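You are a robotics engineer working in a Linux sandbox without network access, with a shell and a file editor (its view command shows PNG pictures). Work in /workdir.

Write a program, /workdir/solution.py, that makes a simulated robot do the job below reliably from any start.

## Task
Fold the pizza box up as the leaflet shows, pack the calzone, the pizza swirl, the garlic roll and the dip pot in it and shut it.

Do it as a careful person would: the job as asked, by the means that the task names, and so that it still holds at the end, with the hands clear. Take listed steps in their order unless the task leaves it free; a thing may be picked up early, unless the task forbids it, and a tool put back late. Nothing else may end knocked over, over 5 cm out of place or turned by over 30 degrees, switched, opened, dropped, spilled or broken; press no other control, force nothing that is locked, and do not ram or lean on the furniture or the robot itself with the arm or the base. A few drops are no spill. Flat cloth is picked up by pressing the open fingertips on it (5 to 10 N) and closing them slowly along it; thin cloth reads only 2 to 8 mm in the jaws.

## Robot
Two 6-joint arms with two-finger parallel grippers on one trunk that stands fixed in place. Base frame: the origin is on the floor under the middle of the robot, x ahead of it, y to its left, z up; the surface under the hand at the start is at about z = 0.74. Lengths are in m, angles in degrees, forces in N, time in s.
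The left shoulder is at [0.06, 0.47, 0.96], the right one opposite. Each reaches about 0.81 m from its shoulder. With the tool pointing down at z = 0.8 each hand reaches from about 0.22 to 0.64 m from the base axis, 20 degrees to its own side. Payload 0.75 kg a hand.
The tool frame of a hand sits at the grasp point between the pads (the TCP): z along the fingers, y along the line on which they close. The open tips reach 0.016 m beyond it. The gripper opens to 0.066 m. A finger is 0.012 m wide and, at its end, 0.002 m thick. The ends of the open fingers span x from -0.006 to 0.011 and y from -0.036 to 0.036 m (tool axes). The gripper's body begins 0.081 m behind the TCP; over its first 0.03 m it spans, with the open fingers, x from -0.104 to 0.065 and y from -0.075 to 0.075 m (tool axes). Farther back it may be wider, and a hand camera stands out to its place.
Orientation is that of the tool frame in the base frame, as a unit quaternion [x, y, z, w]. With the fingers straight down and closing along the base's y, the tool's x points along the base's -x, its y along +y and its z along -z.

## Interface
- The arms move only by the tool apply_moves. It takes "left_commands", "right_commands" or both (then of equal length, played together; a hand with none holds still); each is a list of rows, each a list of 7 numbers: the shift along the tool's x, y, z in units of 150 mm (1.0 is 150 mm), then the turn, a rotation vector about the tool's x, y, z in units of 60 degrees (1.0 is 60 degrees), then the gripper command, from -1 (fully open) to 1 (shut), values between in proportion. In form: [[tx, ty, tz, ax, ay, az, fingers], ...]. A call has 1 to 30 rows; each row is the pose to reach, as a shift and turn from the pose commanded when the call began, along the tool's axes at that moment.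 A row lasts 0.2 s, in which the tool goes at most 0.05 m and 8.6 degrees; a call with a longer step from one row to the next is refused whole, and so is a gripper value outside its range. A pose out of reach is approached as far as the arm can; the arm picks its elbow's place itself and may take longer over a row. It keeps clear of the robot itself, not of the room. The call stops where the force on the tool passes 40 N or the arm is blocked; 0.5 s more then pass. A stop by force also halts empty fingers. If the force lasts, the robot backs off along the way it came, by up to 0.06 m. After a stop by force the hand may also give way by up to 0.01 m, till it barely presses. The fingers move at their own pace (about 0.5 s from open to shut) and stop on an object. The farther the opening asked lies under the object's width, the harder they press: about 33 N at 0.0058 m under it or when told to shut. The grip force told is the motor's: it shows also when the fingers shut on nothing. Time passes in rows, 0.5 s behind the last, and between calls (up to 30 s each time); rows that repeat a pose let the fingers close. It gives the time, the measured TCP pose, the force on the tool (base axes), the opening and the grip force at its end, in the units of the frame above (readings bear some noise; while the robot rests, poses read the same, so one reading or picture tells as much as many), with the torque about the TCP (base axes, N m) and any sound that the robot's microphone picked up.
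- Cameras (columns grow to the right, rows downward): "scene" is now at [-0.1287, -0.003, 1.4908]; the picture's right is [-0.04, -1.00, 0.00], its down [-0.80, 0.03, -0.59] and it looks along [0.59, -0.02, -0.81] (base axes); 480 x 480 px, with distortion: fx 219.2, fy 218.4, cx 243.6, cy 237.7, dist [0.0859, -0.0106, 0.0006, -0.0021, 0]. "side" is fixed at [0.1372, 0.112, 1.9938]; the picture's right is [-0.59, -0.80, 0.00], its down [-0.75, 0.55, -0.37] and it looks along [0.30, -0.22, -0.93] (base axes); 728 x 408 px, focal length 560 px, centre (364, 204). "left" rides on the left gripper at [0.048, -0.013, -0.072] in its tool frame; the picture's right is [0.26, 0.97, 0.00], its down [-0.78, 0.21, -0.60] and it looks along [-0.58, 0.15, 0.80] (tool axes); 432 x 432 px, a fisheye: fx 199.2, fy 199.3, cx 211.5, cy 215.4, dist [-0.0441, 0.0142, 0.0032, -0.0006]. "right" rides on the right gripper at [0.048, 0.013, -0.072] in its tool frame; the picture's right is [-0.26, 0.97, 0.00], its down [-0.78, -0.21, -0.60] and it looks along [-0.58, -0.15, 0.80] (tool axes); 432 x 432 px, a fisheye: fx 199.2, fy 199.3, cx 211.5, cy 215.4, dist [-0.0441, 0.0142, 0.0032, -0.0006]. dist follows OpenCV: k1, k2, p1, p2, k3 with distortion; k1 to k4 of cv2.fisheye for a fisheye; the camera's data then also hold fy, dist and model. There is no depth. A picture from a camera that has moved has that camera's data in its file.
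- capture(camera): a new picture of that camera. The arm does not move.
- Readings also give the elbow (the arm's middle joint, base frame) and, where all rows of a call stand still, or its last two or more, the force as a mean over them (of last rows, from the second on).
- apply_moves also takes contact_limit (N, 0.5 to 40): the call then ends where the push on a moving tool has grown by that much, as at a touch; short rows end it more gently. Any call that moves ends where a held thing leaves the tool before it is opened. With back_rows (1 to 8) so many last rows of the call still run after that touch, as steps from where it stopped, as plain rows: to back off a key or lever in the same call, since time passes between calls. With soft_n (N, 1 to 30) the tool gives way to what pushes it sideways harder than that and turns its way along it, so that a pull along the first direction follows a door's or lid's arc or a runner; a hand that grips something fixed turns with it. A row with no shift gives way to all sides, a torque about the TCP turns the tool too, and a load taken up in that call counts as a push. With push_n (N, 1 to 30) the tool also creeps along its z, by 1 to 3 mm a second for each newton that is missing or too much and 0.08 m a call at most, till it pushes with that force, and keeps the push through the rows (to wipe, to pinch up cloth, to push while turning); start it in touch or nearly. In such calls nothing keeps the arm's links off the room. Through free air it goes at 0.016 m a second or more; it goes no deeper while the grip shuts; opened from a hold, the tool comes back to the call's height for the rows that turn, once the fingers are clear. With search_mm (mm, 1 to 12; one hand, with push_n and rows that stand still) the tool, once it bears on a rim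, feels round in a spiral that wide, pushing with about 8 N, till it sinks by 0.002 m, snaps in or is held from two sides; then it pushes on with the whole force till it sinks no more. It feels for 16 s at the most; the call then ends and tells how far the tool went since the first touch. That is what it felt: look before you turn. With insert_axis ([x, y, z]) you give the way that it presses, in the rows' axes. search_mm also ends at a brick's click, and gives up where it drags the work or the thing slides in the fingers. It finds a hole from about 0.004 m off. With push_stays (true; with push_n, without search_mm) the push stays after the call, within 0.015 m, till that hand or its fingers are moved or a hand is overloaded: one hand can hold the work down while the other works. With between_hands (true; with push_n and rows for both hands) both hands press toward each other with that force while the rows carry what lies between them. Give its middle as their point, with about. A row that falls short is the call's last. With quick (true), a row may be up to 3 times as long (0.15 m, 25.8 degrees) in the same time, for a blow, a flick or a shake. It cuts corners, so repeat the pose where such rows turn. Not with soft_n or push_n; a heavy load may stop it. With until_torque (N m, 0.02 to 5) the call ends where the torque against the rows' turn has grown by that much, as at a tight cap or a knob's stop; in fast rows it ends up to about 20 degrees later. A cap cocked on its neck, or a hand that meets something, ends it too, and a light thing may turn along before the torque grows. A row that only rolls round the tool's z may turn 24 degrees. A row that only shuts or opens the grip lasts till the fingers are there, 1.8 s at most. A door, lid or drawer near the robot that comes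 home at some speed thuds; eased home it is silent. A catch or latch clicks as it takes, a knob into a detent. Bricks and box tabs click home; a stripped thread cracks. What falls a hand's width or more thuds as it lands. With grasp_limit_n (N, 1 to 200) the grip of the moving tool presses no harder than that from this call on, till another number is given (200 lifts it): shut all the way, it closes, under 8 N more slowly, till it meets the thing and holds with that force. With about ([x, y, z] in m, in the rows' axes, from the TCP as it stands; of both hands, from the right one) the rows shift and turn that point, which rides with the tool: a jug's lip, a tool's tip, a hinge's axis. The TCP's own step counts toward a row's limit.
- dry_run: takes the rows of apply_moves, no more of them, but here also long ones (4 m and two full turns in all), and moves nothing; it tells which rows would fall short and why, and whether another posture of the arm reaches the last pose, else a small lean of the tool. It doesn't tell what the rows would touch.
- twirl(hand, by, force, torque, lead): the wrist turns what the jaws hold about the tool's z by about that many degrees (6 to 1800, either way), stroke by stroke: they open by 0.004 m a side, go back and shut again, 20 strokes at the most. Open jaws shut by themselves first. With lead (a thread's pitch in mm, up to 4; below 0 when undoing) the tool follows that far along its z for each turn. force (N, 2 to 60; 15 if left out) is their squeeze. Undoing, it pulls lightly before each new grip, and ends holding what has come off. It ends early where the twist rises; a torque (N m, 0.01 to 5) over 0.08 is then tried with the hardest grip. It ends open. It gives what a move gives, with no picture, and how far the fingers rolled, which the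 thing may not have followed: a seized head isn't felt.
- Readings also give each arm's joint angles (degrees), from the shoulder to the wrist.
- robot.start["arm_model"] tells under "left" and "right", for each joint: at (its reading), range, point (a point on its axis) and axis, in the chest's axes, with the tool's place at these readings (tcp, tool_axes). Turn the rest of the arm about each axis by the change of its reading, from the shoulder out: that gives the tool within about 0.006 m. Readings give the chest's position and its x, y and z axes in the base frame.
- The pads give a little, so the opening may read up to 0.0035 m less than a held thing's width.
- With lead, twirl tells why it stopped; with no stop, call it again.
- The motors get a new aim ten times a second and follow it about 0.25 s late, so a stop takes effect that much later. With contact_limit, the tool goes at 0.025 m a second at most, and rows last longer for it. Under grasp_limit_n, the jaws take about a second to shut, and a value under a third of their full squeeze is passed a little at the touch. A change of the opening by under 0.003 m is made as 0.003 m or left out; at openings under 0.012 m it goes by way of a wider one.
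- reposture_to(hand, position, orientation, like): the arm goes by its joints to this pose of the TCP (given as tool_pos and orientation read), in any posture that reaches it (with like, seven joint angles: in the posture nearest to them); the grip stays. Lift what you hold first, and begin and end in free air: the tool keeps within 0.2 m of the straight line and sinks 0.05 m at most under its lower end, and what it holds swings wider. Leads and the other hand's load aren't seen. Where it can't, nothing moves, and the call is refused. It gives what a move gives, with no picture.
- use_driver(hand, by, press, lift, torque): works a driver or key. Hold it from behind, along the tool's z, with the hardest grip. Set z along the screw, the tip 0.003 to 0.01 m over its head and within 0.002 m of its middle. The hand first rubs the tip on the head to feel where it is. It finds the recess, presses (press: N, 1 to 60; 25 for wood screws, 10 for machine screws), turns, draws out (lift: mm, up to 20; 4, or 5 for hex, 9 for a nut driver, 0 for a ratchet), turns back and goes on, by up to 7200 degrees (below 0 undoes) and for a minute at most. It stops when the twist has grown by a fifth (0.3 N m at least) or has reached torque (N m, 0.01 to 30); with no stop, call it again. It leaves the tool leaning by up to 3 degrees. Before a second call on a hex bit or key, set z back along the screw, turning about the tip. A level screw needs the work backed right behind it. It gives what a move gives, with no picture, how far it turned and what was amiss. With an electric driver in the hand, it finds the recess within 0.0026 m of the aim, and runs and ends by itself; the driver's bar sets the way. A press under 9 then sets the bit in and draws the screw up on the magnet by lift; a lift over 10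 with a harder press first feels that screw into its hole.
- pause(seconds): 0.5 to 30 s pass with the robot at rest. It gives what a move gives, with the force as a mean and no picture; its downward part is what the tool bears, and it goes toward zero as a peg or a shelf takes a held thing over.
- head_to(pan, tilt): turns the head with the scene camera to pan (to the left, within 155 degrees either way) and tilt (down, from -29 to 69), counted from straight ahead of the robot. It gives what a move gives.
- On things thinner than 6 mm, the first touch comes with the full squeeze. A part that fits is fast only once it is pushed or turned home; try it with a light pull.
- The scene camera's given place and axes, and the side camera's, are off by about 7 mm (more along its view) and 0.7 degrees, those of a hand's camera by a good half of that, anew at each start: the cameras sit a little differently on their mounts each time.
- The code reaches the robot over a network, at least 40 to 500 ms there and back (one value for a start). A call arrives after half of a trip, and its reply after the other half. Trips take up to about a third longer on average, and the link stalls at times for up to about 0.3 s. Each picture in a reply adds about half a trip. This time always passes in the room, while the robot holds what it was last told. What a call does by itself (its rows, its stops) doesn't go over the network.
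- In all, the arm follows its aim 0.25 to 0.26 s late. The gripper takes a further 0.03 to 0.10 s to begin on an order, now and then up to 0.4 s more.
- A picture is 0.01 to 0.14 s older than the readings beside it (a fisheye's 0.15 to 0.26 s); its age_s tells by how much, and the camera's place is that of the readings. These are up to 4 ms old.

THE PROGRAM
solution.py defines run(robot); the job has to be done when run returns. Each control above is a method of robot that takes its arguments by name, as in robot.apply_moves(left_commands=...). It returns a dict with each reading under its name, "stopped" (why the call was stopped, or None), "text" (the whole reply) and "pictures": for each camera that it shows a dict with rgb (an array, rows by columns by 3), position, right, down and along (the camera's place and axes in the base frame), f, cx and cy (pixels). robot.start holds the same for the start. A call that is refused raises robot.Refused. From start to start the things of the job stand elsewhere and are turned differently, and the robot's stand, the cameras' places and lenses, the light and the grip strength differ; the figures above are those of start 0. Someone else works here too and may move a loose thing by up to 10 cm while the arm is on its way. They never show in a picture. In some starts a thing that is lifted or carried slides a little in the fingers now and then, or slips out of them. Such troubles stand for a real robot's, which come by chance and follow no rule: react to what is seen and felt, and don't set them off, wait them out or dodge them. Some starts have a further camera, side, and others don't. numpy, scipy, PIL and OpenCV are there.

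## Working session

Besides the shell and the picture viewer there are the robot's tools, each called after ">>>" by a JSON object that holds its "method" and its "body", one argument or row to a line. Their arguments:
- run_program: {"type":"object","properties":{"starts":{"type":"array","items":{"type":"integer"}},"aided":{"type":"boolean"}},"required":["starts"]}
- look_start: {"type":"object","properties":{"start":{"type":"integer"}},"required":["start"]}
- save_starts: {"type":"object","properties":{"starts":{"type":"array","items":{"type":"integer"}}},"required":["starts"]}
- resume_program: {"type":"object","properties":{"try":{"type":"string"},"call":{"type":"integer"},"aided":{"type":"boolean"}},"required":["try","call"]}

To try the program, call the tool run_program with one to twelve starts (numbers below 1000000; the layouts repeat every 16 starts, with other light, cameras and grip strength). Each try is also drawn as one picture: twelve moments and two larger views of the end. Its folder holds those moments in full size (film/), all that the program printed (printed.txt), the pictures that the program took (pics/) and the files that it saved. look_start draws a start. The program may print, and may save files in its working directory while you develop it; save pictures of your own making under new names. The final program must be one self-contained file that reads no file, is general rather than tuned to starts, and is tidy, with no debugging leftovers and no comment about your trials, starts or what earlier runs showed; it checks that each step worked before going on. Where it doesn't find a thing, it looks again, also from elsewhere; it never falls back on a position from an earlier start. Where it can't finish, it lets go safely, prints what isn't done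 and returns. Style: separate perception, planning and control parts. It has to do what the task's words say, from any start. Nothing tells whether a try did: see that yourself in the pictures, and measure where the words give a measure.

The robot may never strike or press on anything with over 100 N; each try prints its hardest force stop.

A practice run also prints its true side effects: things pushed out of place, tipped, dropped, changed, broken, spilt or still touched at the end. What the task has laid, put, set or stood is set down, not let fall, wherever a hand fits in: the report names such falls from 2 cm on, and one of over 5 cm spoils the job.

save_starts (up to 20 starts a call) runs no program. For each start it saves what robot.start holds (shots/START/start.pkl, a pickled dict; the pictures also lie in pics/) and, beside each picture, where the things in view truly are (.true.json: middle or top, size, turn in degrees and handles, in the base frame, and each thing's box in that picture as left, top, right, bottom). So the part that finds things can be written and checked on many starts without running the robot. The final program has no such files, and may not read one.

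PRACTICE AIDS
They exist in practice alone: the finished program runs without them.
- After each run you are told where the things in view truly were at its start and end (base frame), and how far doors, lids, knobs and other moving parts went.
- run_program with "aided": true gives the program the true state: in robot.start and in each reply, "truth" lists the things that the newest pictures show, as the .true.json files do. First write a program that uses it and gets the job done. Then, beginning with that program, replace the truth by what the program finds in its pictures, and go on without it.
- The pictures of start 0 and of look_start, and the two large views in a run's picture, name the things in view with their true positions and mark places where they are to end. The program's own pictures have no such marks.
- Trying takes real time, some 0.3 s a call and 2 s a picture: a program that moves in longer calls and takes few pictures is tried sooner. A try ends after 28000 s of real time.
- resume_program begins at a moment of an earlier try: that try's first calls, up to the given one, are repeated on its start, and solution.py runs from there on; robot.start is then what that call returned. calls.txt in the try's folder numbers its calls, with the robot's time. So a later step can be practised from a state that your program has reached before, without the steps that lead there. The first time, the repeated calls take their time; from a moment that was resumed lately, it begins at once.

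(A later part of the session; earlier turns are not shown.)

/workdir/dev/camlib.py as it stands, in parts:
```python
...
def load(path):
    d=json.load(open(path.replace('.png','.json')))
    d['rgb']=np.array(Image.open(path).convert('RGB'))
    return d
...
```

```bash
cd /workdir; cat src/control.py src/skills.py
```

```text
from geometry import *

# ---------------------------------------------------------------------------
# Control: the arms
# ---------------------------------------------------------------------------

OPEN = 66.0
TIP_X, TIP_Z = 2.5, 16.0
JOINT_STIFFNESS = np.array([58, 345, 295, 13, 48, 10.0])


def fingertip(side=0, width=0.0):
    """The end of a finger's inner face in the tool frame; side 0 is between the two."""
    return np.array([TIP_X, side * width / 2, TIP_Z])


@dataclass
class Aim:
    """A tool frame, a jaw opening, and the wrench to exert there (about the TCP, N and N m)."""

    frame: Frame
    width: float
    wrench: np.ndarray = field(default_factory=lambda: np.zeros(6))

    @staticmethod
    def tip_at(point, R, width, side=0, force=(0, 0, 0)):
        lever = R @ fingertip(side, width)
        return Aim(Frame(R, point - lever), width, np.r_[force, np.cross(lever / 1000, force)])

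    def shifted(self, shift):
        return Aim(self.frame.shifted(shift), self.width)

    def way_to(self, other, step, swing):
        shift, vector = other.frame.p - self.frame.p, turn_vector(other.frame.R @ self.frame.R.T)
        count = max(1, math.ceil(norm(shift) / step), math.ceil(norm(vector) / swing))
        return [Aim(Frame(turn(vector * s) @ self.frame.R, self.frame.p + shift * s),
                    self.width + (other.width - self.width) * s,
                    self.wrench + (other.wrench - self.wrench) * s)
                for s in np.arange(1, count + 1) / count]


class Arm:
    """One arm, in true coordinates.

    `zero` holds the calibrated errors of the joint readings. Commands lead the wanted joint angles
    by the friction lag of each joint and by the give that the wanted wrench causes.
    """

    def __init__(self, robot, name):
        self.robot, self.name, self.reply = robot, name, robot.start
        chest = Frame(np.array(robot.start["chest axes"]).T, 1000 * np.array(robot.start["chest position"]))
        self.kin = Kinematics(robot.start["arm_model"][name], Frame(p=chest.p))
        self.shoulder = self.kin.points[1]
        self.zero = np.zeros(6)
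        self.lag = np.array([[-0.25, -0.95, -0.45, -0.7, -0.35, -0.3], [0.2, 0.45, 0.5, 0.3, 0.2, 0.4]])
        self.restart(self.width)

    def restart(self, width):
        """Take the measured pose as the commanded one."""
        self.commanded = self.reading
        self.wanted = self.joints
        self.lead = np.zeros(6)
        self.aim = Aim(self.frame, width)

    def calibrate(self, zero):
        self.zero = zero
        self.aim = replace(self.aim, frame=self.kin.forward(self.wanted + zero))

    def sensed(self, key):
        return self.reply[f"{self.name}_{key}"]

    @property
    def reading(self):
        return Frame(Rotation.from_quat(self.sensed("orientation")).as_matrix(),
                     1000 * np.array(self.sensed("tool_pos")))

    @property
    def joints(self):
        return self.kin.inverse(self.reading, np.array(self.sensed("joint angles"))[Kinematics.JOINTS])[0]

    @property
    def frame(self):
        return self.kin.forward(self.joints + self.zero)

    @property
    def width(self):
        return 1000 * self.sensed("grip_width")

    @property
    def force(self):
        return np.array(self.reply.get(f"{self.name}_mean force", self.sensed("ft_force")))

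    def tip(self, side=0):
        return self.frame(fingertip(side, self.width))

    def solve(self, path, q=None):
        """The joint readings along a path, or None if the arm cannot follow it."""
        q, angles = (self.wanted if q is None else q) + self.zero, []
        for aim in path:
            before = q
            q, reached = self.kin.inverse(aim.frame, q)
            if not reached or np.abs(q - before).max() > 45:
                return None
            angles.append(q - self.zero)
        return angles

    def posture(self, frame):
        """The joint readings for a tool frame with the elbow up and the wrist bent down, or None."""
        away = frame.p - 200 * frame.R[:, 2] - self.shoulder
        start = self.kin.forward(self.kin.at).p - self.shoulder
        q = np.array([self.kin.at[0] + atan2(away[1], away[0]) - atan2(start[1], start[0]), 25, 100, 0, 60, 0])
        roll = turn_vector(self.kin.forward(q).R.T @ frame.R)[2]
        for q[5] in (roll, -roll):
            found, reached = self.kin.inverse(frame, q)
            if reached:
                return found - self.zero
        return None

    def fly(self, aim):
        """Go to an aim through free air, joint by joint, no lower than the lower end of the way."""
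        goal, start = self.posture(aim.frame), self.wanted
        if goal is None:
            raise Failure(f"the {self.name} arm cannot reach {np.round(aim.frame.p)}")
        shares = np.linspace(0, 1, 2 + int(max(np.abs(goal - start).max() / 7, norm(aim.frame.p - self.aim.frame.p) / 40)))[1:]
        angles = [start + (goal - start) * s for s in shares]
        for i, q in enumerate(angles):
            frame = self.kin.forward(q + self.zero)
            short = min(aim.frame.p[2], self.aim.frame.p[2]) - frame.p[2]
            if short > 5:
                angles[i] = self.kin.inverse(frame.shifted(Z * short), q + self.zero)[0] - self.zero
        path = [Aim(self.kin.forward(q + self.zero), aim.width) for q in angles]
        if not self.play(path, angles, 0):
            raise Failure(f"the {self.name} arm met something on its way")

    def move(self, *aims, step=25, swing=6, hold=1, **options):
        """Go through the aims on straight lines; tells whether the arm got to the end unstopped."""
        path = []
        for aim in aims:
            path += (path[-1] if path else self.aim).way_to(aim, step, swing)
        angles = self.solve(path)
        if angles is None:
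            raise Failure(f"the {self.name} arm cannot reach {np.round(aims[-1].frame.p)}")
        return self.play(path, angles, hold, **options)

    def play(self, path, angles, hold, **options):
        rows, self.travel = [], np.zeros(6)
        for aim, q in zip(path, angles):
            change, self.wanted = q - self.wanted, q
            self.travel = np.where(change * self.travel < 0, 0, self.travel) + change
            lag = np.where(change > 0, self.lag[1], self.lag[0])
            self.lead = self.lead + np.clip(np.abs(change) / 0.15, 0, 1) * (lag - self.lead)
            rows.append(self.row(aim))
        self.aim = path[-1]
        return self.send(rows + rows[-1:] * hold, **options)

    def row(self, aim):
        give = np.degrees(self.kin.jacobian(self.wanted + self.zero)[1].T @ aim.wrench / JOINT_STIFFNESS)
        return Aim(self.kin.forward(self.wanted + self.lead + give), aim.width)

    def send(self, rows, **options):
        steps = []
        for row in rows:
            steps += (steps[-1] if steps else Aim(self.commanded, row.width)).way_to(row, 48, 8.3)
        for first in range(0, len(steps), 30):
            batch, back = steps[first:first + 30], self.commanded.inverse()
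            commands = [[*(back @ row.frame).p / 150, *turn_vector((back @ row.frame).R) / 60,
                         float(np.clip(1 - 2 * row.width / OPEN, -1, 1))] for row in batch]
            self.reply = self.robot.apply_moves(**{f"{self.name}_commands": commands}, **options)
            self.commanded = batch[-1].frame
            if self.reply["stopped"]:
                self.restart(batch[-1].width)
                return False
            if "out of reach" in self.reply["text"] and norm(self.reading.p - self.commanded.p) > 15:
                self.restart(batch[-1].width)
                raise Failure(f"the {self.name} arm fell short")
        return True

    def settle(self, tries=2, tolerance=0.8):
        """In free air: learn the lag from the last move and nudge the joints that fell short."""
        lag = self.lead + self.wanted - self.joints
        for i in np.flatnonzero((np.abs(self.travel) > 0.3) & (np.abs(lag) < 2.5)):
            side = int(self.travel[i] > 0)
            self.lag[side, i] += 0.6 * (lag[i] - self.lag[side, i])
        self.travel = np.zeros(6)
        for _ in range(tries):
            frame = self.frame
            if norm(frame.p - self.aim.frame.p) < tolerance and norm(turn_vector(frame.R @ self.aim.frame.R.T)) < 0.4:
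                break
            short = self.wanted - self.joints
            lead = self.lead + short
            lead = np.where(short > 0, np.maximum(lead, self.lag[1]), np.minimum(lead, self.lag[0]))
            self.lead = self.lead + np.clip(np.abs(short) / 0.15, 0, 1) * (lead - self.lead)
            self.send([self.row(self.aim)] * 2)

    def reach(self, *aims, **options):
        done = self.move(*aims, **options)
        if done:
            self.settle()
        return done
from control import *
from box import *

DOWN = np.diag([-1.0, 1.0, -1.0])


def pointing(z, y):
    z = unit(z); y = unit(y - z * (y @ z))
    return np.c_[np.cross(y, z), y, z]


class Straddle:
    """The hand astride a crease: the inner finger on the parent panel's side, the outer one on the flap's."""

    def __init__(self, arm, crease, length, outer, slant=0.0):
        self.arm, self.crease, self.length, self.outer, self.slant = arm, crease, length, outer, slant

    def orientation(self, lean):
        return self.crease.R @ turn(-Y * lean) @ turn(-X * self.slant) @ pointing(-Z, self.outer * X)

    def standing(self, inside, lean, width, height=0.0, press=0.0, push=0.0, share=0.0):
        point = self.crease([-inside, 0, CARD / 2 + height])
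        aim = Aim.tip_at(point, self.orientation(lean), width, -self.outer, -Z * press * (1 - share))
        force = -push * self.crease.R[:, 0] - Z * press * share
        aim.wrench += np.r_[force, np.cross(aim.frame.R @ fingertip(self.outer, width) / 1000, force)]
        return aim

    def on_flap(self, angle, radius, lean, width, side, press=0.0):
        """One fingertip on its face of the flap (side 1 is the outer one)."""
        point = self.crease(turn(-Y * angle) @ [radius, 0, -side * CARD / 2])
        return Aim.tip_at(point, self.orientation(lean), width, side * self.outer, -Z * press)

    def lever(self, angle, report=lambda: None):
        arm, low = self.arm, angle < 8
        reach = self.length * cos(angle) + CARD / 2 * sin(angle)
        inside = min(18, OPEN - 4 - reach)
        width = reach + inside + 4
        lean = -atan2(CARD, width) if low else -1.5
        press, push, share = 22, 4, 0.3 if angle < 3 else 0
        grip = 13 if angle < 3 else 11
        arm.reach(self.standing(inside, lean, width, 12 + self.length * sin(angle)))
        arm.reach(self.standing(inside, lean, width, 6), step=10)
        arm.move(self.standing(inside, lean, width), self.standing(inside, lean, width, -1, press, 0, share), step=3, hold=3)
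        press *= np.clip(28 / max(arm.force[2], 1), 0.9, 1.6)
        floor = self.length + 1 if low else 20
        clamp = self.standing(inside, lean, width, -1, press, push, share)
        arm.move(replace(clamp, width=floor), hold=5, grasp_limit_n=grip); report()
        inside = min(inside, -self.crease.inverse()(arm.tip(-self.outer))[0])
        for lean in np.arange(0, 32.6, 2.5 if low else 4):
            press += -2.5 if norm(arm.force) > 30 else 2 if arm.force[2] < 18 else 0
            aim = self.standing(inside, lean, arm.width, -1, press, push)
            ok = arm.move(replace(aim, width=floor), swing=1.3 if low else 2, hold=0); report()
            if not ok or arm.width < floor + 0.7:
                break
        width = min(OPEN, max(arm.width + 14, 50))
        arm.move(self.standing(inside, lean, arm.width, 1), hold=0)
        arm.move(self.standing(inside, lean, width, 2), self.standing(inside, lean / 2, width, 8), step=4, hold=0)
        arm.move(self.standing(inside, 0, width, 15 + self.length))

    def pinch(self, angle, depth, lean):
        arm, radius = self.arm, self.length - depth
        gap = lambda a: CARD + depth * sin(abs(90 + lean - a))
        around = self.on_flap(angle, radius, lean, gap(angle) + 20, -1)
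        around = around.shifted(-10 * self.outer * around.frame.R[:, 1])
        arm.reach(around.shifted(-around.frame.R[:, 2] * (depth + 15)))
        arm.reach(around, step=12)
        closing = [self.on_flap(a, radius, lean, gap(a) + 4, -1) for a in np.linspace(angle, 90 + lean, 5)]
        arm.move(*closing, replace(self.on_flap(90 + lean, radius, lean, CARD, -1), width=0), hold=3, grasp_limit_n=200)

    def gripping(self, angle, depth, lean=None, press=0.0):
        """The flap between the jaws; where the tool leans less than the flap, the jaws part just enough."""
        lean = angle - 90 if lean is None else lean
        gap = (depth + 5) * sin(angle - 90 - lean)
        aim = self.on_flap(angle, self.length - depth, lean, CARD + gap, 1, press)
        return aim if gap > 1 else replace(aim, width=0)

    def way_over(self, goal, depth):
        """From upright to the goal: in the pinch as far as the hand can lean, then under the outer fingertip."""
        way = [self.gripping(a, depth, min(a - 90, 48), (a - 85) / 16) for a in np.arange(90, min(goal, 150) + 0.1, 5)]
        if goal > 150:
            way += [self.gripping(150 + (goal - 150) * s ** 2, depth, 48 * (1 - s), 4 + 4 * s) for s in np.arange(1, 9) / 8]
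        return way


def outward(arm, point, tilt, roll=0.0):
    """The tool in the arm's own plane, tilted so that it points away from the shoulder."""
    away = point - arm.shoulder
    return turn(Z * atan2(away[1], away[0])) @ turn(-Y * tilt) @ DOWN @ turn(Z * roll)


def least_tilt(arm, point, tilts=range(0, 61, 5)):
    """The smallest outward tilt with which the arm reaches the point without stretching out."""
    for tilt in tilts:
        wrist = point - outward(arm, point, tilt)[:, 2] * 216
        if norm(wrist - arm.shoulder) < 555:
            return tilt
    raise Failure(f"the {arm.name} arm cannot reach {np.round(point)}")


def leaning(box, tilt, roll=0.0):
    """The tool leaning towards the box's front by `tilt`; unrolled, its camera is on the lower side."""
    return box.frame.R @ turn(-X * tilt) @ pointing(-Z, X) @ turn(Z * roll)


def hold_down(arm, point, R, press=10):
    arm.fly(Aim.tip_at(point + Z * 90, R, 0))
    arm.reach(Aim.tip_at(point + Z * 8, R, 0))
    arm.move(Aim.tip_at(point, R, 0), Aim.tip_at(point, R, 0, force=-Z * press), step=3, hold=2)


def lift_off(arm, height=70):
    arm.move(replace(arm.aim.shifted(Z * 3)), arm.aim.shifted(Z * height))


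class EarGrip:
    """The jaws on both faces of an upright ear, the tool upright, its camera towards the ear's end."""

    HEIGHT = 33.0

    def __init__(self, box, name):
        crease = box.crease(name)
        self.up = np.sign(crease.R[2, 1])
        self.hinge = crease([0, self.up * (self.HEIGHT - 24.5), 0])
        self.out = unit(crease.R[:, 0] * [1, 1, 0])
        self.radius = PANELS[name].length - 17

    def aim(self, angle, width, roll=0.0, rise=0.0, press=0.0):
        along = turn(-Z * self.up * angle) @ self.out
        R = turn(-Z * self.up * roll) @ pointing(-Z, np.cross(along, Z))
        return Aim.tip_at(self.hinge + along * self.radius + Z * rise, R, width, force=-Z * press)


CREASE_MOMENT = 140.0


class RollOver:
    """One fingertip behind the front wall and the other behind the inner wall, rolling both over the ears."""

    def __init__(self, box, place, parity):
        self.box, self.place, self.parity = box, place, parity

    def aim(self, wall, top, radius, tilt, width=None, share=1.0):
        """Without a given width, the jaws open just so far that the outer finger backs the front wall."""
        first = min(max(top / 2, top - 10), 90)
        at = self.box.folded(front_wall=wall, wall_top=first, inner_wall=top - first).placements()
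        inner, hinge = at["inner wall"]([self.place, 151.3 + radius, 0]), at["front wall"]([self.place, 96.5, 0])
        R = leaning(self.box, tilt, 90 * self.parity)
        side = -int(np.sign(R[:, 1] @ self.box.frame.R[:, 1]))
        across, normal = -side * R[:, 1], at["front wall"].R[:, 2]
        push = at["inner wall"].R[:, 2] * CREASE_MOMENT / (radius + 3) * share
        if width is not None:
            return Aim.tip_at(inner, R, width, side, push)
        width = (hinge - inner) @ normal / (across @ normal)
        aim = Aim.tip_at(inner, R, width, side, push)
        lever = norm(inner + across * width - hinge) if tilt > 91 - wall else 46
        lack = CREASE_MOMENT * share - np.cross(inner - hinge, push) @ self.box.frame.R[:, 0]
        force, outer = normal * max(lack, 0) / lever, hinge + at["front wall"].R[:, 1] * lever
        aim.wrench += np.r_[force, np.cross((outer - aim.frame.p) / 1000, force)]
        return aim
```

```bash
cd /workdir; cat src/steps.py src/harness.py src/aided.py; cat solution.py
```

```text
from skills import *
from aided import *
def over(spy,arm,name,outer,goal,place,waits,depth=14):
    spy.capture(camera='side'); b=truebox(spy); s=Straddle(arm,b.crease(name),PANELS[name].length,outer); a=b.angles[name]
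    arm.fly(s.on_flap(a,30,-8,30,-1).shifted(Z*70)); s.pinch(a,depth,-8)
    s.crease=Box(place,b.angles).crease(name)
    for wait,press in waits:
        arm.move(s.gripping(85,depth))
        way=[s.gripping(a,depth,min(a-90,50),press*((a-85)/(goal-85))**2) for a in np.linspace(90,goal,12)]
        arm.move(*way); spy.show('over',arm)
        while wait>0: arm.reply=spy.pause(seconds=min(wait,10)); wait-=10; spy.show('held',arm)
        arm.move(*way[::-1])
        arm.move(replace(arm.aim,width=24),hold=5)
    arm.move(arm.aim.shifted(Z*50)); spy.show('left',arm)
def ear(spy,arm,name,goal,wait):
    b=truebox(spy); g=EarGrip(b,name); a0=b.angles[name]
    for roll in (0,180,15,195,30,210):
        q0=arm.posture(g.aim(a0,0,roll).frame); r=roll%180
        if q0 is not None and abs(q0[5])<172 and arm.solve([g.aim(a,0,roll-r) for a in np.arange(a0+r,goal+5,6)],q0): break
    else: raise Failure('ear')
    flip=roll-r
    arm.fly(g.aim(a0,24,roll,70)); arm.reach(g.aim(a0,24,roll,24)); arm.reach(g.aim(a0,24,roll),step=12)
    arm.move(*[g.aim(a0+r*s,24-16*s,roll-r*s) for s in (.25,.5,.75,1)],g.aim(a0+r,0,flip),hold=4,grasp_limit_n=200)
    arm.move(*[g.aim(a,0,flip,0,2) for a in np.linspace(a0+r,goal,28)[1:]],swing=8); spy.show('at %d'%goal,arm)
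    if wait: arm.reply=spy.pause(seconds=wait)
    arm.move(*[g.aim(a,0,flip) for a in np.linspace(goal,84,12)[1:]],swing=8)
    arm.move(g.aim(84,16,flip),hold=2); arm.move(g.aim(84,16,flip,70)); spy.show('left',arm)
import pickle, time, os, sys
from geometry import *
np.set_printoptions(precision=1,suppress=True,linewidth=200)
CAL={9:dict(right=([-0.54,-0.44,0.73,1.77,-0.61,-4.25],[-8.59,-4.99,6.49,-0.28,-0.01,-0.03]),left=([-0.53,-0.06,0.13,0.78,0.65,1.22],[5.79,0.39,-4.85,-0.53,-0.04,-0.1])),
     3:dict(right=([0.63,0.14,0.25,-1.82,-0.63,4.88],[4.2,0.44,-6.61,0.12,-0.7,0.15]),left=([1.49,0.87,-0.95,-3.57,-0.87,-0.87],[3.47,1.76,-4.98,-0.38,0.15,0.3]))}
SHORT={'right side':'nS','left side':'fS','right front ear':'nFE','left front ear':'fFE','right back ear':'nBE','left back ear':'fBE','front wall':'FW','wall top':'WT','inner wall':'IW','back wall':'BW','lid':'LID','right lid wing':'nW','left lid wing':'fW','lid flap':'FL'}
class Spy:
    def __init__(s,robot,calls=0):
        s.r=robot; s.start=robot.start; s.Refused=robot.Refused; s.calls=calls; s.truth={}; s.log=[]; s.t0=time.time(); s.clock=0; s.note('start',{},robot.start)
    def note(s,name,kw,r):
        for t in r.get('truth') or []: s.truth[t['name'].replace('pizza box ','')]=t
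        s.clock=r.get('clock',s.clock); s.log.append((s.calls,name,kw,r))
        if r.get('stopped'): print('STOP',s.calls,r['stopped'][:110])
        for l in r.get('text','').split('\n'):
            if any(k in l for k in('sound','heard','short','clear of')): print('  TEXT',s.calls,l[:200])
    def __getattr__(s,name):
        if name.startswith('__'): raise AttributeError(name)
        def f(**kw):
            r=getattr(s.r,name)(**kw); s.calls+=1; s.note(name,kw,r); return r
        return f
    def state(s):
        t=s.truth.get('pizza box')
        if not t: return ''
        return ' '.join('%s=%.0f'%(SHORT.get(n,n),t['now']) for n,t in s.truth.items() if 'now' in t and abs(t['now'])>0.9)+' box %d %d %d yaw %d tilt %d'%(*[round(1000*v) for v in t['centre']],(t['yaw']+360)%360-180,t['tilt'])
    def show(s,tag,a=None):
        x=''
        if a: f=a.frame; x='%s e%s r%s F%s w%.1f/%.0f'%(a.name[0],f.p-a.aim.frame.p,turn_vector(f.R@a.aim.frame.R.T),np.round(a.force).astype(int),a.width,a.sensed('finger_force'))
        print('%d t%.0f %s'%(s.calls,s.clock,tag),x,'|',s.state())
    def save(s):
        pickle.dump(s.log,open('log.pkl','wb')); print('wall',round(time.time()-s.t0))
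class P(pickle.Pickler):
    def persistent_id(s,o): return 'robot' if isinstance(o,Spy) else None
class U(pickle.Unpickler):
    def persistent_load(s,i): return s.spy
def checkpoint(spy,job,name):
    P(open(f'ck_{name}.pkl','wb')).dump((spy.calls,spy.truth,job)); print('CK',name,spy.calls)
def restore(spy,path):
    u=U(open(path,'rb')); u.spy=spy; spy.calls,truth,job=u.load(); spy.truth={**truth,**spy.truth}; return job
def adopt(robot,start,calls):
    from control import Arm
    st=pickle.load(open(f'/workdir/shots/{start}/start.pkl','rb'))
    spy=Spy(robot,calls); spy.start={**st,**robot.start,'arm_model':st['arm_model']}
    A={h:Arm(spy,h) for h in('left','right')}
    for h,a in A.items():
        a.calibrate(np.array(CAL[start][h][0])); c=a.commanded
        a.reply=spy.reposture_to(hand=h,position=list(c.p/1000),orientation=list(Rotation.from_matrix(c.R).as_quat()),like=list(a.sensed('joint angles')))
    spy.capture(camera='side')
    return spy,A['left'],A['right']
from box import *
from harness import *
TN={'near side':'right side','far side':'left side','near front ear':'right front ear','far front ear':'left front ear','near back ear':'right back ear','far back ear':'left back ear','near wing':'right lid wing','far wing':'left lid wing','flap':'lid flap'}
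def now(spy,name): return spy.truth.get(TN.get(name,name),{}).get('now',0.)
def truebox(spy):
    t=spy.truth['pizza box']; c=1000*np.array(t['centre']); yaw=t['yaw']+180
    fresh={x['name'].replace('pizza box ',''):x for x in spy.log[-1][3].get('truth') or []}
    a,b=[fresh.get(n) for n in('right side','left side')]
    if a and b:
        d=np.array(b['pivot'])-a['pivot']; y2=atan2(d[1],d[0]); yaw+=np.clip((y2-yaw+180)%360-180,-.5,.5)
    b=Box(Frame(turn(Z*yaw),[c[0],c[1],TABLE]))
    for n in b.angles: b.angles[n]=now(spy,n)
    return b
import sys; sys.path.insert(0,'/workdir/src')
from steps import *
def run(robot):
    spy=Spy(robot)
    try: go(spy)
    finally: spy.save()
def go(spy):
    L,R=restore(spy,'/workdir/runs/035_start9/ck_a.pkl'); spy.capture(camera='side')
    place=truebox(spy); ro=RollOver(place,-55,-1)
    L.move(*[ro.aim(*w) for w in [(45,14,30,55,0),(60,14,32,55,20),(75,14,32,52,50),(90,16,32,50,55),(90,45,32,50,50),(90,70,32,42),(90,90,33,25),(90,105,34,10),(90,120,35,0),(90,140,37,0)]],step=6,swing=3,hold=2,grasp_limit_n=200); spy.show('140',L)
    checkpoint(spy,(L,R),'a')
    for w in [(90,155,40,0),(90,165,43,0),(90,180,44,0)]:
        L.move(ro.aim(*w),step=6,swing=3,hold=2); spy.show(str(w[:2]),L)
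    L.move(replace(L.aim,width=0),hold=4); spy.show('squeeze',L)
    for k in range(4):
        L.reply=spy.pause(seconds=3); spy.show('wait',L)
    spy.capture(camera='left'); spy.capture(camera='side'); checkpoint(spy,(L,R),'b')
    L.move(replace(L.aim,width=30,wrench=np.zeros(6)),hold=4); spy.show('open',L)
    L.move(L.aim.shifted([0,0,60]),L.aim.shifted([0,40,90])); spy.capture(camera='side'); spy.capture(camera='left'); spy.show('up',L)
    checkpoint(spy,(L,R),'c')
```

```bash
cd /workdir; ls runs/036_start9 runs/036_start9/pics | head -60; ls pics | head; ls shots/9 shots/9/pics; cat runs/026_start9/solution.py; cat runs/035_start9/solution.py
```

```text
runs/036_start9:
calls.txt
ck_a.pkl
ck_b.pkl
ck_c.pkl
film
film.png
log.pkl
pics
printed.txt
solution.py

runs/036_start9/pics:
514_side.json
514_side.png
526_left.json
526_left.png
527_side.json
527_side.png
530_side.json
530_side.png
531_left.json
531_left.png
shots/9:
pics
start.pkl

shots/9/pics:
000_left.json
000_left.png
000_left.true.json
000_right.json
000_right.png
000_right.true.json
000_scene.json
000_scene.png
000_scene.true.json
000_side.json
000_side.png
000_side.true.json
import sys; sys.path.insert(0,'/workdir/src')
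from skills import *
from aided import *
def levers(spy,arm,name,outer,goal=44):
    for k in range(6):
        b=truebox(spy); ang=b.angles[name]
        if ang>goal: return
        s=Straddle(arm,b.crease(name),PANELS[name].length,outer); out=[]
        s.lever(ang,lambda: out.append('%.0f:%.0f/%.0f/%.0f'%(now(spy,name),arm.width,arm.sensed('finger_force'),norm(arm.force))))
        print('   ',' '.join(out)); spy.show('lever '+name)
    raise Failure('lever')
def over(spy,arm,name,outer,goal,place,depth=20,most=55):
    b=truebox(spy); s=Straddle(arm,b.crease(name),PANELS[name].length,outer)
    s.pinch(b.angles[name],depth,-12); spy.show('pinched',arm)
    s.crease=Box(place,b.angles).crease(name)
    s.swing([85],depth,most,0); spy.show('placed',arm)
    last=85
    for a in (105,120,135,145,goal):
        s.swing(np.linspace(last,a,4)[1:],depth,most,4+(a-78)/8); spy.show('over %d'%a,arm); last=a
    s.swing(np.linspace(last,86,10)[1:],depth,most,2)
    arm.move(replace(arm.aim,width=24),hold=2); arm.move(arm.aim.shifted(Z*40)); spy.show('left',arm)
def run(robot):
    spy,Lf,R=adopt(robot,9,177)
    place=Frame(turn(Z*0),[385,-190,TABLE])
    over(spy,R,'far side',-1,155,place)
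    checkpoint(spy,(Lf,R),'a')
    levers(spy,R,'near side',1)
    checkpoint(spy,(Lf,R),'b')
    over(spy,R,'near side',1,160,Frame(turn(Z*0),[370,-190,TABLE]))
    checkpoint(spy,(Lf,R),'c')
    spy.save()
import sys; sys.path.insert(0,'/workdir/src')
from steps import *
def run(robot):
    spy=Spy(robot)
    try: go(spy)
    finally: spy.save()
def go(spy):
    L,R=restore(spy,'/workdir/runs/034_start9/ck_b.pkl'); spy.capture(camera='side')
    b=truebox(spy); at=Frame(p=[0,58,0]); s=Straddle(R,b.crease('near side')@at,48.1,1,20)
    R.fly(s.on_flap(89,28,0,30,-1).shifted(Z*70)); s.pinch(89,22,0); spy.show('pinched',R)
    L.fly(Aim.tip_at(np.array([270,120,TABLE+150]),leaning(b,55,-90),0))
    place=Box(Frame(np.eye(3),[345,-160,TABLE]),b.angles)
    s.crease=(place.crease('near side')@at); R.move(s.gripping(90,22))
    s.crease=(place.crease('near side')@at).shifted([5,0,90]); R.reach(s.gripping(90,22)); spy.capture(camera='side'); spy.show('lifted',R)
    ro=RollOver(place,-60,-1); first=ro.aim(28,14,28,55,0,0)
    L.reach(first.shifted([0,75,15])); L.reach(first.shifted([0,45,-3]),first.shifted([0,0,-3])); spy.capture(camera='side'); spy.show('under',L)
    s.crease=place.crease('near side')@at; R.move(s.gripping(90,22)); R.move(s.gripping(90,22,None,8)); spy.show('lowered',R)
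    checkpoint(spy,(L,R),'a')
    for w in [(45,14,30,55,0),(60,14,32,55,20),(75,14,32,52,50),(90,16,32,50,55),(90,45,32,50,50),(90,70,32,42),(90,90,33,25),(90,105,34,10),(90,120,35,0),(90,140,35,0),(90,160,35,0),(90,172,35,0),(90,180,35,0)]:
        L.move(ro.aim(*w),step=6,swing=3,hold=2,grasp_limit_n=200); spy.show(str(w[:2]),L)
        if w[1] in(70,120,172): spy.capture(camera='left'); spy.capture(camera='side')
    L.move(replace(L.aim,width=0),hold=4); spy.show('squeeze',L); spy.capture(camera='side')
    L.move(replace(L.aim,width=30,wrench=np.zeros(6)),hold=4); spy.show('open',L)
    L.move(L.aim.shifted([0,40,90])); spy.capture(camera='side'); spy.capture(camera='left'); spy.show('up',L)
    checkpoint(spy,(L,R),'b')
```

```bash
cd /workdir; cat dev/camlib.py dev/model.py dev/flatfit.py dev/mont.py; cat /tmp/o1.py; cat /tmp/c1.py /tmp/c2.py; cat runs/015_start9/solution.py
```

```text
import numpy as np, cv2, json
from PIL import Image
def load(path):
    d=json.load(open(path.replace('.png','.json')))
    d['rgb']=np.array(Image.open(path).convert('RGB'))
    return d
def project(c,P):
    P=np.asarray(P,float); sh=P.shape[:-1]
    Q=(P.reshape(-1,3)-np.array(c['position']))@np.array([c['right'],c['down'],c['along']]).T
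    m=c.get('model'); f=c['f']; fy=c.get('fy',f)
    if m=='fisheye':
        r=np.hypot(Q[:,0],Q[:,1])+1e-12; th=np.arctan2(r,Q[:,2]); k=c['dist']
        td=th*(1+k[0]*th**2+k[1]*th**4+k[2]*th**6+k[3]*th**8)
        x=Q[:,0]/r*td; y=Q[:,1]/r*td
    else:
        x=Q[:,0]/Q[:,2]; y=Q[:,1]/Q[:,2]
        if m=='radial':
            k1,k2,p1,p2,k3=c['dist']; r2=x*x+y*y; g=1+k1*r2+k2*r2**2+k3*r2**3
            x,y=x*g+2*p1*x*y+p2*(r2+2*x*x), y*g+p1*(r2+2*y*y)+2*p2*x*y
    return np.stack([f*x+c['cx'],fy*y+c['cy']],-1).reshape(sh+(2,))
def rectify(c,centre,yaw,z,ur,vr,res):
    # columns: -v ; rows: -u
    u=np.arange(ur[1],ur[0],-res); v=np.arange(vr[1],vr[0],-res)
    U,V=np.meshgrid(u,v,indexing='ij')
    cs,sn=np.cos(yaw),np.sin(yaw)
    P=np.stack([centre[0]+cs*U-sn*V,centre[1]+sn*U+cs*V,np.full_like(U,z)],-1)
    m=project(c,P).astype(np.float32)
    return cv2.remap(c['rgb'],m[...,0],m[...,1],cv2.INTER_CUBIC)
def rays(c,uv):
    uv=np.asarray(uv,float).reshape(-1,2); f=c['f']; fy=c.get('fy',f)
    x=(uv[:,0]-c['cx'])/f; y=(uv[:,1]-c['cy'])/fy
    if c.get('model')=='fisheye':
        td=np.hypot(x,y)+1e-12; th=td.copy(); k=c['dist']
        for _ in range(8): th=td/(1+k[0]*th**2+k[1]*th**4+k[2]*th**6+k[3]*th**8)
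        d=np.c_[x/td*np.sin(th),y/td*np.sin(th),np.cos(th)]
    else:
        if c.get('model')=='radial':
            p=cv2.undistortPoints(np.c_[x,y][:,None],np.eye(3),np.array(c['dist'],float))[:,0]; x,y=p.T
        d=np.c_[x,y,np.ones_like(x)]
    return d@np.array([c['right'],c['down'],c['along']])
import numpy as np, cv2
from kin import *
from camlib import project
T2=0.0015
def mir(poly): return [(-u,v) for u,v in poly][::-1]
def sym(half): return list(half)+mir(half)
MM=1e-3
# name: parent, hinge point, axis, outline (mm, counter-clockwise)
_side=[(91.5,-93),(139.6,-93),(139.6,93),(91.5,93)]
_fear=[(94.3,93),(138.2,93),(138.2,133),(128,152),(94.3,152)]
_bear=[(94.3,-147),(128,-147),(138.2,-129),(138.2,-93),(94.3,-93)]
_wing=[(86.2,-321),(126,-306),(126,-193),(120,-178),(112,-166),(103,-156.5),(94,-151),(86.2,-149)]
PANELS={
 'base':(None,None,None,sym([(91.5,-96.5),(91.5,96.5)])),
 'left side':('base',(91.5,0),(0,-1),_side),
 'right side':('base',(-91.5,0),(0,1),mir(_side)),
 'left front ear':('left side',(0,93),(1,0),_fear),
 'right front ear':('right side',(0,93),(1,0),mir(_fear)),
 'left back ear':('left side',(0,-93),(-1,0),_bear),
 'right back ear':('right side',(0,-93),(-1,0),mir(_bear)),
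 'front wall':('base',(0,96.5),(1,0),sym([(92.5,96.5),(92.5,144.7)])),
 'wall top':('front wall',(0,144.7),(1,0),sym([(89,144.7),(89,151.3)])),
 'inner wall':('wall top',(0,151.3),(1,0),sym([(87.5,151.3),(87,198.5),(67,198.5),(66,201.2),(35,201.2),(34,198.5)])),
 'back wall':('base',(0,-96.5),(-1,0),sym([(91.5,-144),(91.5,-96.5)])),
 'lid':('back wall',(0,-144),(-1,0),sym([(86.2,-328),(86.2,-144)])),
 'left lid wing':('lid',(86.2,0),(0,-1),_wing),
 'right lid wing':('lid',(-86.2,0),(0,1),mir(_wing)),
 'flap':('lid',(0,-328),(-1,0),sym([(69,-367),(81,-328)])),
}
SLOT=[(33,88.5),(69,88.5),(69,92.8),(33,92.8)]
def frames(ang):
    F={}
    for n,(par,hp,ax,poly) in PANELS.items():
        if par is None: F[n]=(np.eye(3),np.zeros(3)); continue
        R,t=F[par]; p=np.r_[hp,0]*MM; Rl=rv(np.r_[ax,0]*np.radians(ang.get(n,0.)))
        F[n]=(R@Rl,t+R@(p-Rl@p))
    return F
def draw(pic,Rb,tb,ang,scale=2,w=T2,col=(255,0,0),img=None):
    if img is None: img=cv2.resize(pic['rgb'],None,fx=scale,fy=scale,interpolation=cv2.INTER_CUBIC)
    F=frames(ang)
    polys=[(n,P[3]) for n,P in PANELS.items()]+[('base',SLOT),('base',mir(SLOT))]
    for n,poly in polys:
        P=np.array(poly)*MM; pts=[]
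        for a,b in zip(P,np.roll(P,-1,0)):
            k=max(2,int(np.linalg.norm(b-a)/0.003)); pts.append(a+(b-a)*np.arange(k)[:,None]/k)
        P=np.vstack(pts); P=np.c_[P,np.full(len(P),w)]
        W=(P@F[n][0].T+F[n][1])@Rb.T+tb
        d=W-pic['position']; ok=d@np.array(pic['along'])>0.3*np.linalg.norm(d,axis=1)
        for x,y in (project(pic,W[ok])+0.5)*scale-0.5:
            if 0<=x<img.shape[1]-1 and 0<=y<img.shape[0]-1: img[int(round(y)),int(round(x))]=col; img[int(round(y))+1,int(round(x))]=col
    return img
import numpy as np, cv2
from kin import *
from camlib import project
from model import *
from scipy.ndimage import map_coordinates
HALF=[(0,198.5),(34,198.5),(35,201.2),(66,201.2),(67,198.5),(87,198.5),(87.5,153),None,(94.3,152),(128,152),(138.2,133),(138.2,93),None,(139.6,93),(139.6,-93),None,(138.2,-93),(138.2,-129),(128,-147),(100,-147),None,(103,-156.5),(112,-166),(120,-178),(126,-193),(126,-306),(88,-320),None,(81,-328),(69,-367),(0,-367)]
def samples(step=4):
    P=[];T=[];K=[]
    def add(a,b,k):
        a=np.array(a,float);b=np.array(b,float);L=np.linalg.norm(b-a)
        if L<5: return
        n=max(1,int(L/step))
        for s in (np.arange(n)+.5)/n:
            p=a+(b-a)*s;t=(b-a)/L
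            P.append(p);T.append(t);K.append(k)
            P.append(p*[-1,1]);T.append(t*[1,-1]);K.append(k)
    for a,b in zip(HALF,HALF[1:]):
        if a and b: add(a,b,0)   # card lies to the right of the way
    add((93.4,95),(93.4,143),1); add((93,-95),(93,-143),1)
    return np.c_[np.array(P)*MM,np.full(len(P),T2)],np.c_[T,np.zeros(len(T))],np.array(K)
S=samples()
def moved(pic,x):
    R=rv(x[3:]); c=dict(pic); c['position']=np.array(pic['position'])+x[:3]
    for k in ('right','down','along'): c[k]=R@np.array(pic[k])
    return c
def fit(pic,Rb,tb,x0=None,ranges=(14,10,7,4,3,2.5,2.5)):
    g=pic['rgb'].astype(np.float32).mean(2)
    dark=cv2.dilate(cv2.morphologyEx((g<70).astype(np.uint8),cv2.MORPH_OPEN,np.ones((5,5),np.uint8)),np.ones((9,9),np.uint8)) if pic.get('model')=='fisheye' else np.zeros(g.shape,np.uint8)
    g=cv2.GaussianBlur(g,(0,0),0.7)
    P=S[0]@Rb.T+tb; T=S[1]@Rb.T; N=np.cross(T,[0,0,1.]); K=S[2]
    x=np.zeros(6) if x0 is None else x0.copy()
    for r in ranges:
        c=moved(pic,x); uv=project(c,P); t=project(c,P+T*1e-3)-uv; t/=np.linalg.norm(t,axis=1)[:,None]
        n=np.c_[-t[:,1],t[:,0]]; n*=np.sign(((project(c,P+N*1e-3)-uv)*n).sum(1))[:,None]
        s=np.arange(-r-2,r+2.01,0.5); Q=uv[:,None]+n[:,None]*s[None,:,None]
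        I=map_coordinates(g,[Q[...,1],Q[...,0]],order=1,cval=0); D=map_coordinates(dark,[Q[...,1],Q[...,0]],order=0,cval=1)
        resp=np.where(K[:,None]==0,I[:,5:-3]-I[:,3:-5],np.minimum(I[:,8:],I[:,:-8])-I[:,4:-4])*(D[:,4:-4]==0); ss=s[4:-4]
        j=np.argmax(resp*np.exp(-0.5*(ss/r)**2),1); i=np.arange(len(j)); jj=np.clip(j,1,len(ss)-2)
        a,b_,c_=resp[i,jj-1],resp[i,jj],resp[i,jj+1]
        d=ss[jj]+0.5*np.clip(0.5*(a-c_)/np.minimum(a-2*b_+c_,-1e-6),-1,1)
        ok=(b_>4)&(j==jj)&(D[:,len(s)//2]==0)&((P-c['position'])@c['along']>0)
        J=np.stack([((project(moved(pic,x+e*1e-5),P)-uv)*n).sum(1)/1e-5 for e in np.eye(6)],1)[ok]; d=d[ok]
        W=np.diag(1/np.array([.01]*3+[.05]*3)**2); dx=np.zeros(6)
        for _ in range(8):
            e=d-J@dx; w=1/(1+(e/max(0.4,r/5))**2)
            dx=np.linalg.solve(J.T@(J*w[:,None])+W,J.T@(w*d)-W@x)
        x+=dx
    e=d-J@dx
    global LAST; good=np.abs(e)<0.8; LAST=(P[ok][good],(uv[ok]+n[ok]*d[:,None])[good],n[ok][good])
    return x,ok.sum(),np.median(np.abs(e))
import sys
from PIL import Image, ImageDraw
def mont(files,out,cols=3,scale=1.0,crop=None):
    ims=[]
    for f in files:
        im=Image.open(f).convert('RGB')
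        if crop: im=im.crop(crop)
        im=im.resize((int(im.width*scale),int(im.height*scale)),Image.LANCZOS)
        ImageDraw.Draw(im).text((3,3),f.split('/')[-1],fill=(255,0,0))
        ims.append(im)
    w=max(i.width for i in ims);h=max(i.height for i in ims)
    rows=(len(ims)+cols-1)//cols
    W=Image.new('RGB',(w*min(cols,len(ims)),h*rows))
    for k,im in enumerate(ims): W.paste(im,((k%cols)*w,(k//cols)*h))
    W.save(out)
if __name__=='__main__':
    import argparse
    a=argparse.ArgumentParser(); a.add_argument('files',nargs='+'); a.add_argument('-o',default='/tmp/m.png'); a.add_argument('-c',type=int,default=3); a.add_argument('-s',type=float,default=1); a.add_argument('--crop')
    a=a.parse_args(); mont(a.files,a.o,a.c,a.s,tuple(map(int,a.crop.split(','))) if a.crop else None)
import sys; sys.path.insert(0,'/workdir/src')
from skills import *
from aided import *
st=pickle.load(open('/workdir/shots/9/start.pkl','rb'))
class Rb: start=st; Refused=Exception
spy=Spy(Rb()); L,R=restore(spy,'/workdir/runs/029_start9/ck_b.pkl')
b=truebox(spy); place=Box(Frame(np.eye(3),[345,-160,TABLE]),b.angles)
for par in (-1,):
  ro=RollOver(place,-62,par)
  for w in [(45,28,27,55,0),(60,45,28,55,20),(72,60,30,52,50),(82,72,32,45),(90,84,33,28),(90,100,34,10),(90,120,35,0),(90,140,35,0),(90,160,35,0),(90,172,35,0),(90,180,35,0)]:
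    a=ro.aim(*w); print(w[:2],a.frame.p,a.frame.R[:,0],round(math.degrees(math.acos(-a.frame.R[2,2]))),round(a.width),a.wrench[:3],L.posture(a.frame))
import sys; sys.path.insert(0,'/workdir/dev')
from lib import *
import flatfit, warnings; warnings.simplefilter('ignore')
np.set_printoptions(precision=1)
for run in sys.argv[1:]:
    L=pickle.load(open(f'runs/{run}/log.pkl','rb')); st=L[0]['r']
    t=[t for t in st['truth'] if t['name']=='pizza box'][0]
    Rb=rot(Z,t['yaw']+180); tb=np.array(t['centre']); tb[2]=0.7415
    out=[]; prev={h:np.array(st[h+'_joint angles'])[IDX] for h in H}; dirs={}
    for e in L:
        if e['kind']=='move':
            last=e['r']; h=e['hands'][0]; q=np.array(last[h+'_joint angles'])[IDX]; k=Kin(st['arm_model'][h]); dq=k.ik(e['cp'][h],e['cR'][h],q)[0]-q
        if e['kind']!='cap': continue
        h=e['cam']; pic=e['r']['pictures'][h]; best=None
        for x0 in [np.zeros(6)]+[np.r_[0,0,0,v*0.06] for v in np.vstack([np.eye(3),-np.eye(3)])]:
            x,n,r=flatfit.fit(pic,Rb,tb,x0,ranges=(20,14,10,7,4,3,2.5,2.5)); sc=len(flatfit.LAST[0])
            if best is None or sc>best[0]: best=(sc,x,r,flatfit.LAST)
            if sc>200 and r<0.25: break
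        sc,x,r,obs=best
        p=np.array(last[h+'_tool_pos']); R=Rot.from_quat(last[h+'_orientation']).as_matrix()
        tcp=np.array(pic['position'])+x[:3]+rv(x[3:])@(p-pic['position'])
        print(h[0],sc,'%.2f'%r,'tcp',(tcp-p)*1e3,'rot',np.degrees(x[3:]),'tool',np.degrees(R.T@x[3:]))
        out.append(dict(h=h,pic={k:v for k,v in pic.items() if k!='rgb'},p=p,R=R,q=q,dq=dq,obs=obs,x=x,sc=sc,r=r))
    pickle.dump((st['arm_model'],tb,out),open(f'/tmp/cal_{run}.pkl','wb'))
import sys; sys.path.insert(0,'/workdir/dev')
from lib import *
from camlib import project
import flatfit
from scipy.optimize import least_squares
np.set_printoptions(precision=2)
def gravity(k,q):
    p,R,J,P=k.fk(q,True); A=J[3:].T
    pts=[((P[1]+P[2])/2,0.8,1),((P[2]+P[4])/2,0.7,2),(P[4]+0.45*(p-P[4]),0.9,4),(P[4]+0.45*(p-P[4])-0.015*R[:,0],0.0,5)]
    t=np.zeros(6)
    for c,m,last in pts:
        for i in range(last+1): t[i]+=A[i]@np.cross(c-P[i],[0,0,-9.81*m])
    return t
for run in sys.argv[1:]:
  am,tb,out=pickle.load(open(f'/tmp/cal_{run}.pkl','rb'))
  for h in ('right','left'):
    k=Kin(am[h]); D=[d for d in out if d['h']==h and d['sc']>100]
    for d in D:
        d['q']=k.ik(d['p'],d['R'],d['q'])[0]; d['g']=gravity(k,d['q']); d['M']=d['R'].T@np.array([d['pic'][a] for a in ('right','down','along')]).T; d['m']=d['R'].T@(d['pic']['position']-d['p'])
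    def tp(x,d):
        return k.fk(d['q']+x[:6]+x[15:21]*d['g']+x[21:27]*np.sign(d['dq'])+x[27:33]*(d['q']-k.at)/100)
    def cam(x,d):
        p,R=tp(x,d); Rb=rot(Z,x[14]+1e-9)@rv(np.radians([x[33],x[34],0])); c=dict(d['pic'])
        c['position']=tb+Rb@(p+R@(d['m']+x[6:9]*1e-3)-tb)+[x[12]*1e-3,x[13]*1e-3,x[35]*1e-3]
        M=Rb@R@rv(np.radians(x[9:12]))@d['M']; c['right'],c['down'],c['along']=M.T
        return c
    def res(x,sig):
        r=[]
        for d in D:
            P,uv,n=d['obs']; r.append(((project(cam(x,d),P[::3])-uv[::3])*n[::3]).sum(1))
        return np.r_[np.concatenate(r),x/sig*0.5]
    base=np.r_[[3]*6,[3]*3,[.4]*3,1,1,.5,[1e-4]*18,[1e-4]*3]
    for name,ch in (('offsets',{}),('+sag',{(15,21):0.5}),('+play',{(21,27):0.5}),('+sag+play',{(15,27):0.5}),('+scale',{(15,33):0.5}),('+base',{(15,27):.5,(12,14):10,(14,15):2,(33,35):1,(35,36):5})):
        sig=base.copy()
        for (a,b_),v in ch.items(): sig[a:b_]=v
        s=least_squares(res,np.zeros(36),args=(sig,),x_scale=sig,max_nfev=8); x=s.x
        E=[]
        for d in D:
            c=cam(x,d); c2=flatfit.moved(d['pic'],d['x']); M=np.array([c[a] for a in ('right','down','along')]).T; M2=np.array([c2[a] for a in ('right','down','along')]).T
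            p=tp(x,d)[0]; t=M.T@(p-c['position']); E.append(np.r_[(c2['position']+M2@t-c['position']-M@t)*1e3,np.degrees(logR(M2@M.T))])
        print(run,h,name,'rms px %.2f'%np.std(s.fun[:-36]),'pose rms',np.std(E,0))
        if name in('+sag+play','+base','offsets'): print('    off',x[:6],'mount',x[6:12],'box',x[12:15],x[33:],'\n    sag',x[15:21],'play',x[21:27])
import sys; sys.path.insert(0,'/workdir/dev')
from lib import *
def run(robot):
    b=Bot(robot); rng=np.random.default_rng(1)
    c=np.array(b.truth['pizza box']['centre'])
    def ok(h,p,R):
        a=b.arm[h]; q=a.qd
        for pp,RR,_,_ in interp(a.goal+(0,0),(p,R,0,0),0.03,8):
            q,e,er=a.k.ik(pp,RR,q)
            if e>1e-3 or er>0.1 or abs(q[4])<15 or abs(q[3])>100 or q[2]<20: return False
        return True
    h='right'; k=0
    while k<22:
        p=c+[rng.uniform(-.12,.12),rng.uniform(-.25,.12),rng.uniform(.06,.16)]
        R=rot(Y,rng.uniform(-30,30))@rot(X,rng.uniform(-30,30))@rot(Z,rng.uniform(-130,100))@DOWN
        if not ok(h,p,R): continue
        k+=1
        b.go(h,p,R,0.066,step=0.04,turn=6.5,hold=2); b.cap(h)
    b.go(h,[0.3,-0.55,1.02],DOWN,step=0.04,turn=6.5)
    h='left'; k=0
    while k<16:
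        p=c+[rng.uniform(-.1,.1),rng.uniform(0.0,.2),rng.uniform(.09,.16)]
        R=rot(Z,rng.uniform(-10,45))@rot(X,-rng.uniform(15,50))@rot(Z,rng.uniform(-150,30))@DOWN
        if not ok(h,p,R): continue
        k+=1
        b.go(h,p,R,0.066,step=0.04,turn=6.5,hold=2); b.cap(h)
    b.save()
```

```bash
cd /workdir; ls /tmp/*.png | head -50; ls runs | tr '\n' ' '; python3 - <<'E'
import pickle
l=pickle.load(open('runs/036_start9/log.pkl','rb'))
print(l[-1][3]['text'][:3000])
for t in l[-2][3]['truth']: print(t)
E
```

```text
/tmp/a.png
/tmp/b.png
/tmp/m.png
/tmp/r002.png
/tmp/r005.png
/tmp/r007.png
/tmp/r010.png
/tmp/scene.png
/tmp/side0.png
/tmp/side1.png
002_start0 003_start2 004_start2 005_start2 006_start2 007_start0 008_start9 009_start2 010_start2 011_start2 012_start2 013_start2 014_start11 014_start3 014_start9 015_start3 015_start9 016_start9 017_start9 018_start9 019_start9 020_start9 021_start9 022_start9 023_start9 024_start9 025_start9 026_start9 027_start9 028_start9 029_start9 030_start9 031_start9 032_start9 033_start9 034_start9 035_start9 036_start9 taken
{'name': 'pizza box', 'centre': [0.355, -0.162, 0.741], 'size': [0.183, 0.193, 0.003], 'yaw': 178.0, 'tilt': 0, 'foot_top_z': [0.74, 0.743]}
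{'name': 'calzone', 'centre': [0.348, 0.122, 0.762], 'size': [0.086, 0.042, 0.023], 'yaw': -84.0, 'tilt': 0, 'foot_top_z': [0.75, 0.773]}
{'name': 'pizza box inside', 'top': [0.355, -0.163, 0.743], 'size': [0.156, 0.156], 'yaw': 178.0}
{'name': 'pizza swirl', 'centre': [0.428, 0.122, 0.76], 'size': [0.051, 0.051, 0.02], 'yaw': -50.0, 'tilt': 0, 'foot_top_z': [0.75, 0.77]}
{'name': 'garlic roll', 'centre': [0.508, 0.123, 0.762], 'size': [0.049, 0.049, 0.024], 'yaw': -90.0, 'tilt': 0, 'foot_top_z': [0.75, 0.774]}
{'name': 'dip pot', 'centre': [0.586, 0.123, 0.762], 'size': [0.047, 0.047, 0.024], 'yaw': -80.0, 'tilt': 0, 'foot_top_z': [0.75, 0.774]}
{'name': 'pizza box right back ear', 'centre': [0.286, -0.255, 0.766], 'handles': [[0.307, -0.258, 0.762]], 'moves': 'turns', 'axis': [-0.03, 0.0, 1.0], 'pivot': [0.259, -0.252, 0.766], 'now': 84.8, 'shut_open': [90.0, 0.0]}
{'name': 'pizza box right side', 'centre': [0.263, -0.159, 0.766], 'moves': 'turns', 'axis': [0.04, 1.0, 0.0], 'pivot': [0.263, -0.159, 0.741], 'now': 88.6, 'shut_open': [90.0, 0.0]}
{'name': 'pizza box right front ear', 'centre': [0.295, -0.066, 0.766], 'handles': [[0.318, -0.067, 0.763]], 'moves': 'turns', 'axis': [0.03, 0.0, -1.0], 'pivot': [0.266, -0.065, 0.766], 'now': 89.6, 'shut_open': [90.0, 0.0]}
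{'name': 'pizza box wall top', 'centre': [0.358, -0.068, 0.79], 'moves': 'turns', 'axis': [1.0, -0.04, 0.0], 'pivot': [0.358, -0.065, 0.79], 'now': 75.6, 'shut_open': [90.0, 0.0]}
{'name': 'pizza box front wall', 'centre': [0.358, -0.065, 0.766], 'moves': 'turns', 'axis': [1.0, -0.04, 0.0], 'pivot': [0.358, -0.065, 0.742], 'now': 89.6, 'shut_open': [90.0, 0.0]}
{'name': 'pizza box inner wall', 'centre': [0.358, -0.072, 0.768], 'handles': [[0.358, -0.072, 0.752]], 'moves': 'turns', 'axis': [1.0, -0.04, 0.0], 'pivot': [0.358, -0.071, 0.791], 'now': 103.3, 'shut_open': [90.0, 0.0]}
{'name': 'pizza box back wall', 'centre': [0.351, -0.282, 0.741], 'moves': 'turns', 'axis': [-1.0, 0.04, 0.0], 'pivot': [0.351, -0.258, 0.741], 'now': 0.2, 'shut_open': [90.0, 0.0]}
{'name': 'pizza box left front ear', 'centre': [0.42, -0.071, 0.766], 'handles': [[0.398, -0.07, 0.756]], 'moves': 'turns', 'axis': [0.01, 0.0, 1.0], 'pivot': [0.45, -0.072, 0.766], 'now': 89.6, 'shut_open': [90.0, 0.0]}
{'name': 'pizza box left back ear', 'centre': [0.416, -0.259, 0.766], 'handles': [[0.396, -0.26, 0.756]], 'moves': 'turns', 'axis': [-0.01, 0.0, -1.0], 'pivot': [0.443, -0.258, 0.766], 'now': 85.2, 'shut_open': [90.0, 0.0]}
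{'name': 'pizza box right lid wing', 'centre': [0.241, -0.397, 0.745], 'handles': [[0.228, -0.408, 0.747]], 'moves': 'turns', 'axis': [0.04, 1.0, 0.0], 'pivot': [0.26, -0.395, 0.742], 'now': 10.3, 'shut_open': [90.0, 0.0]}
```

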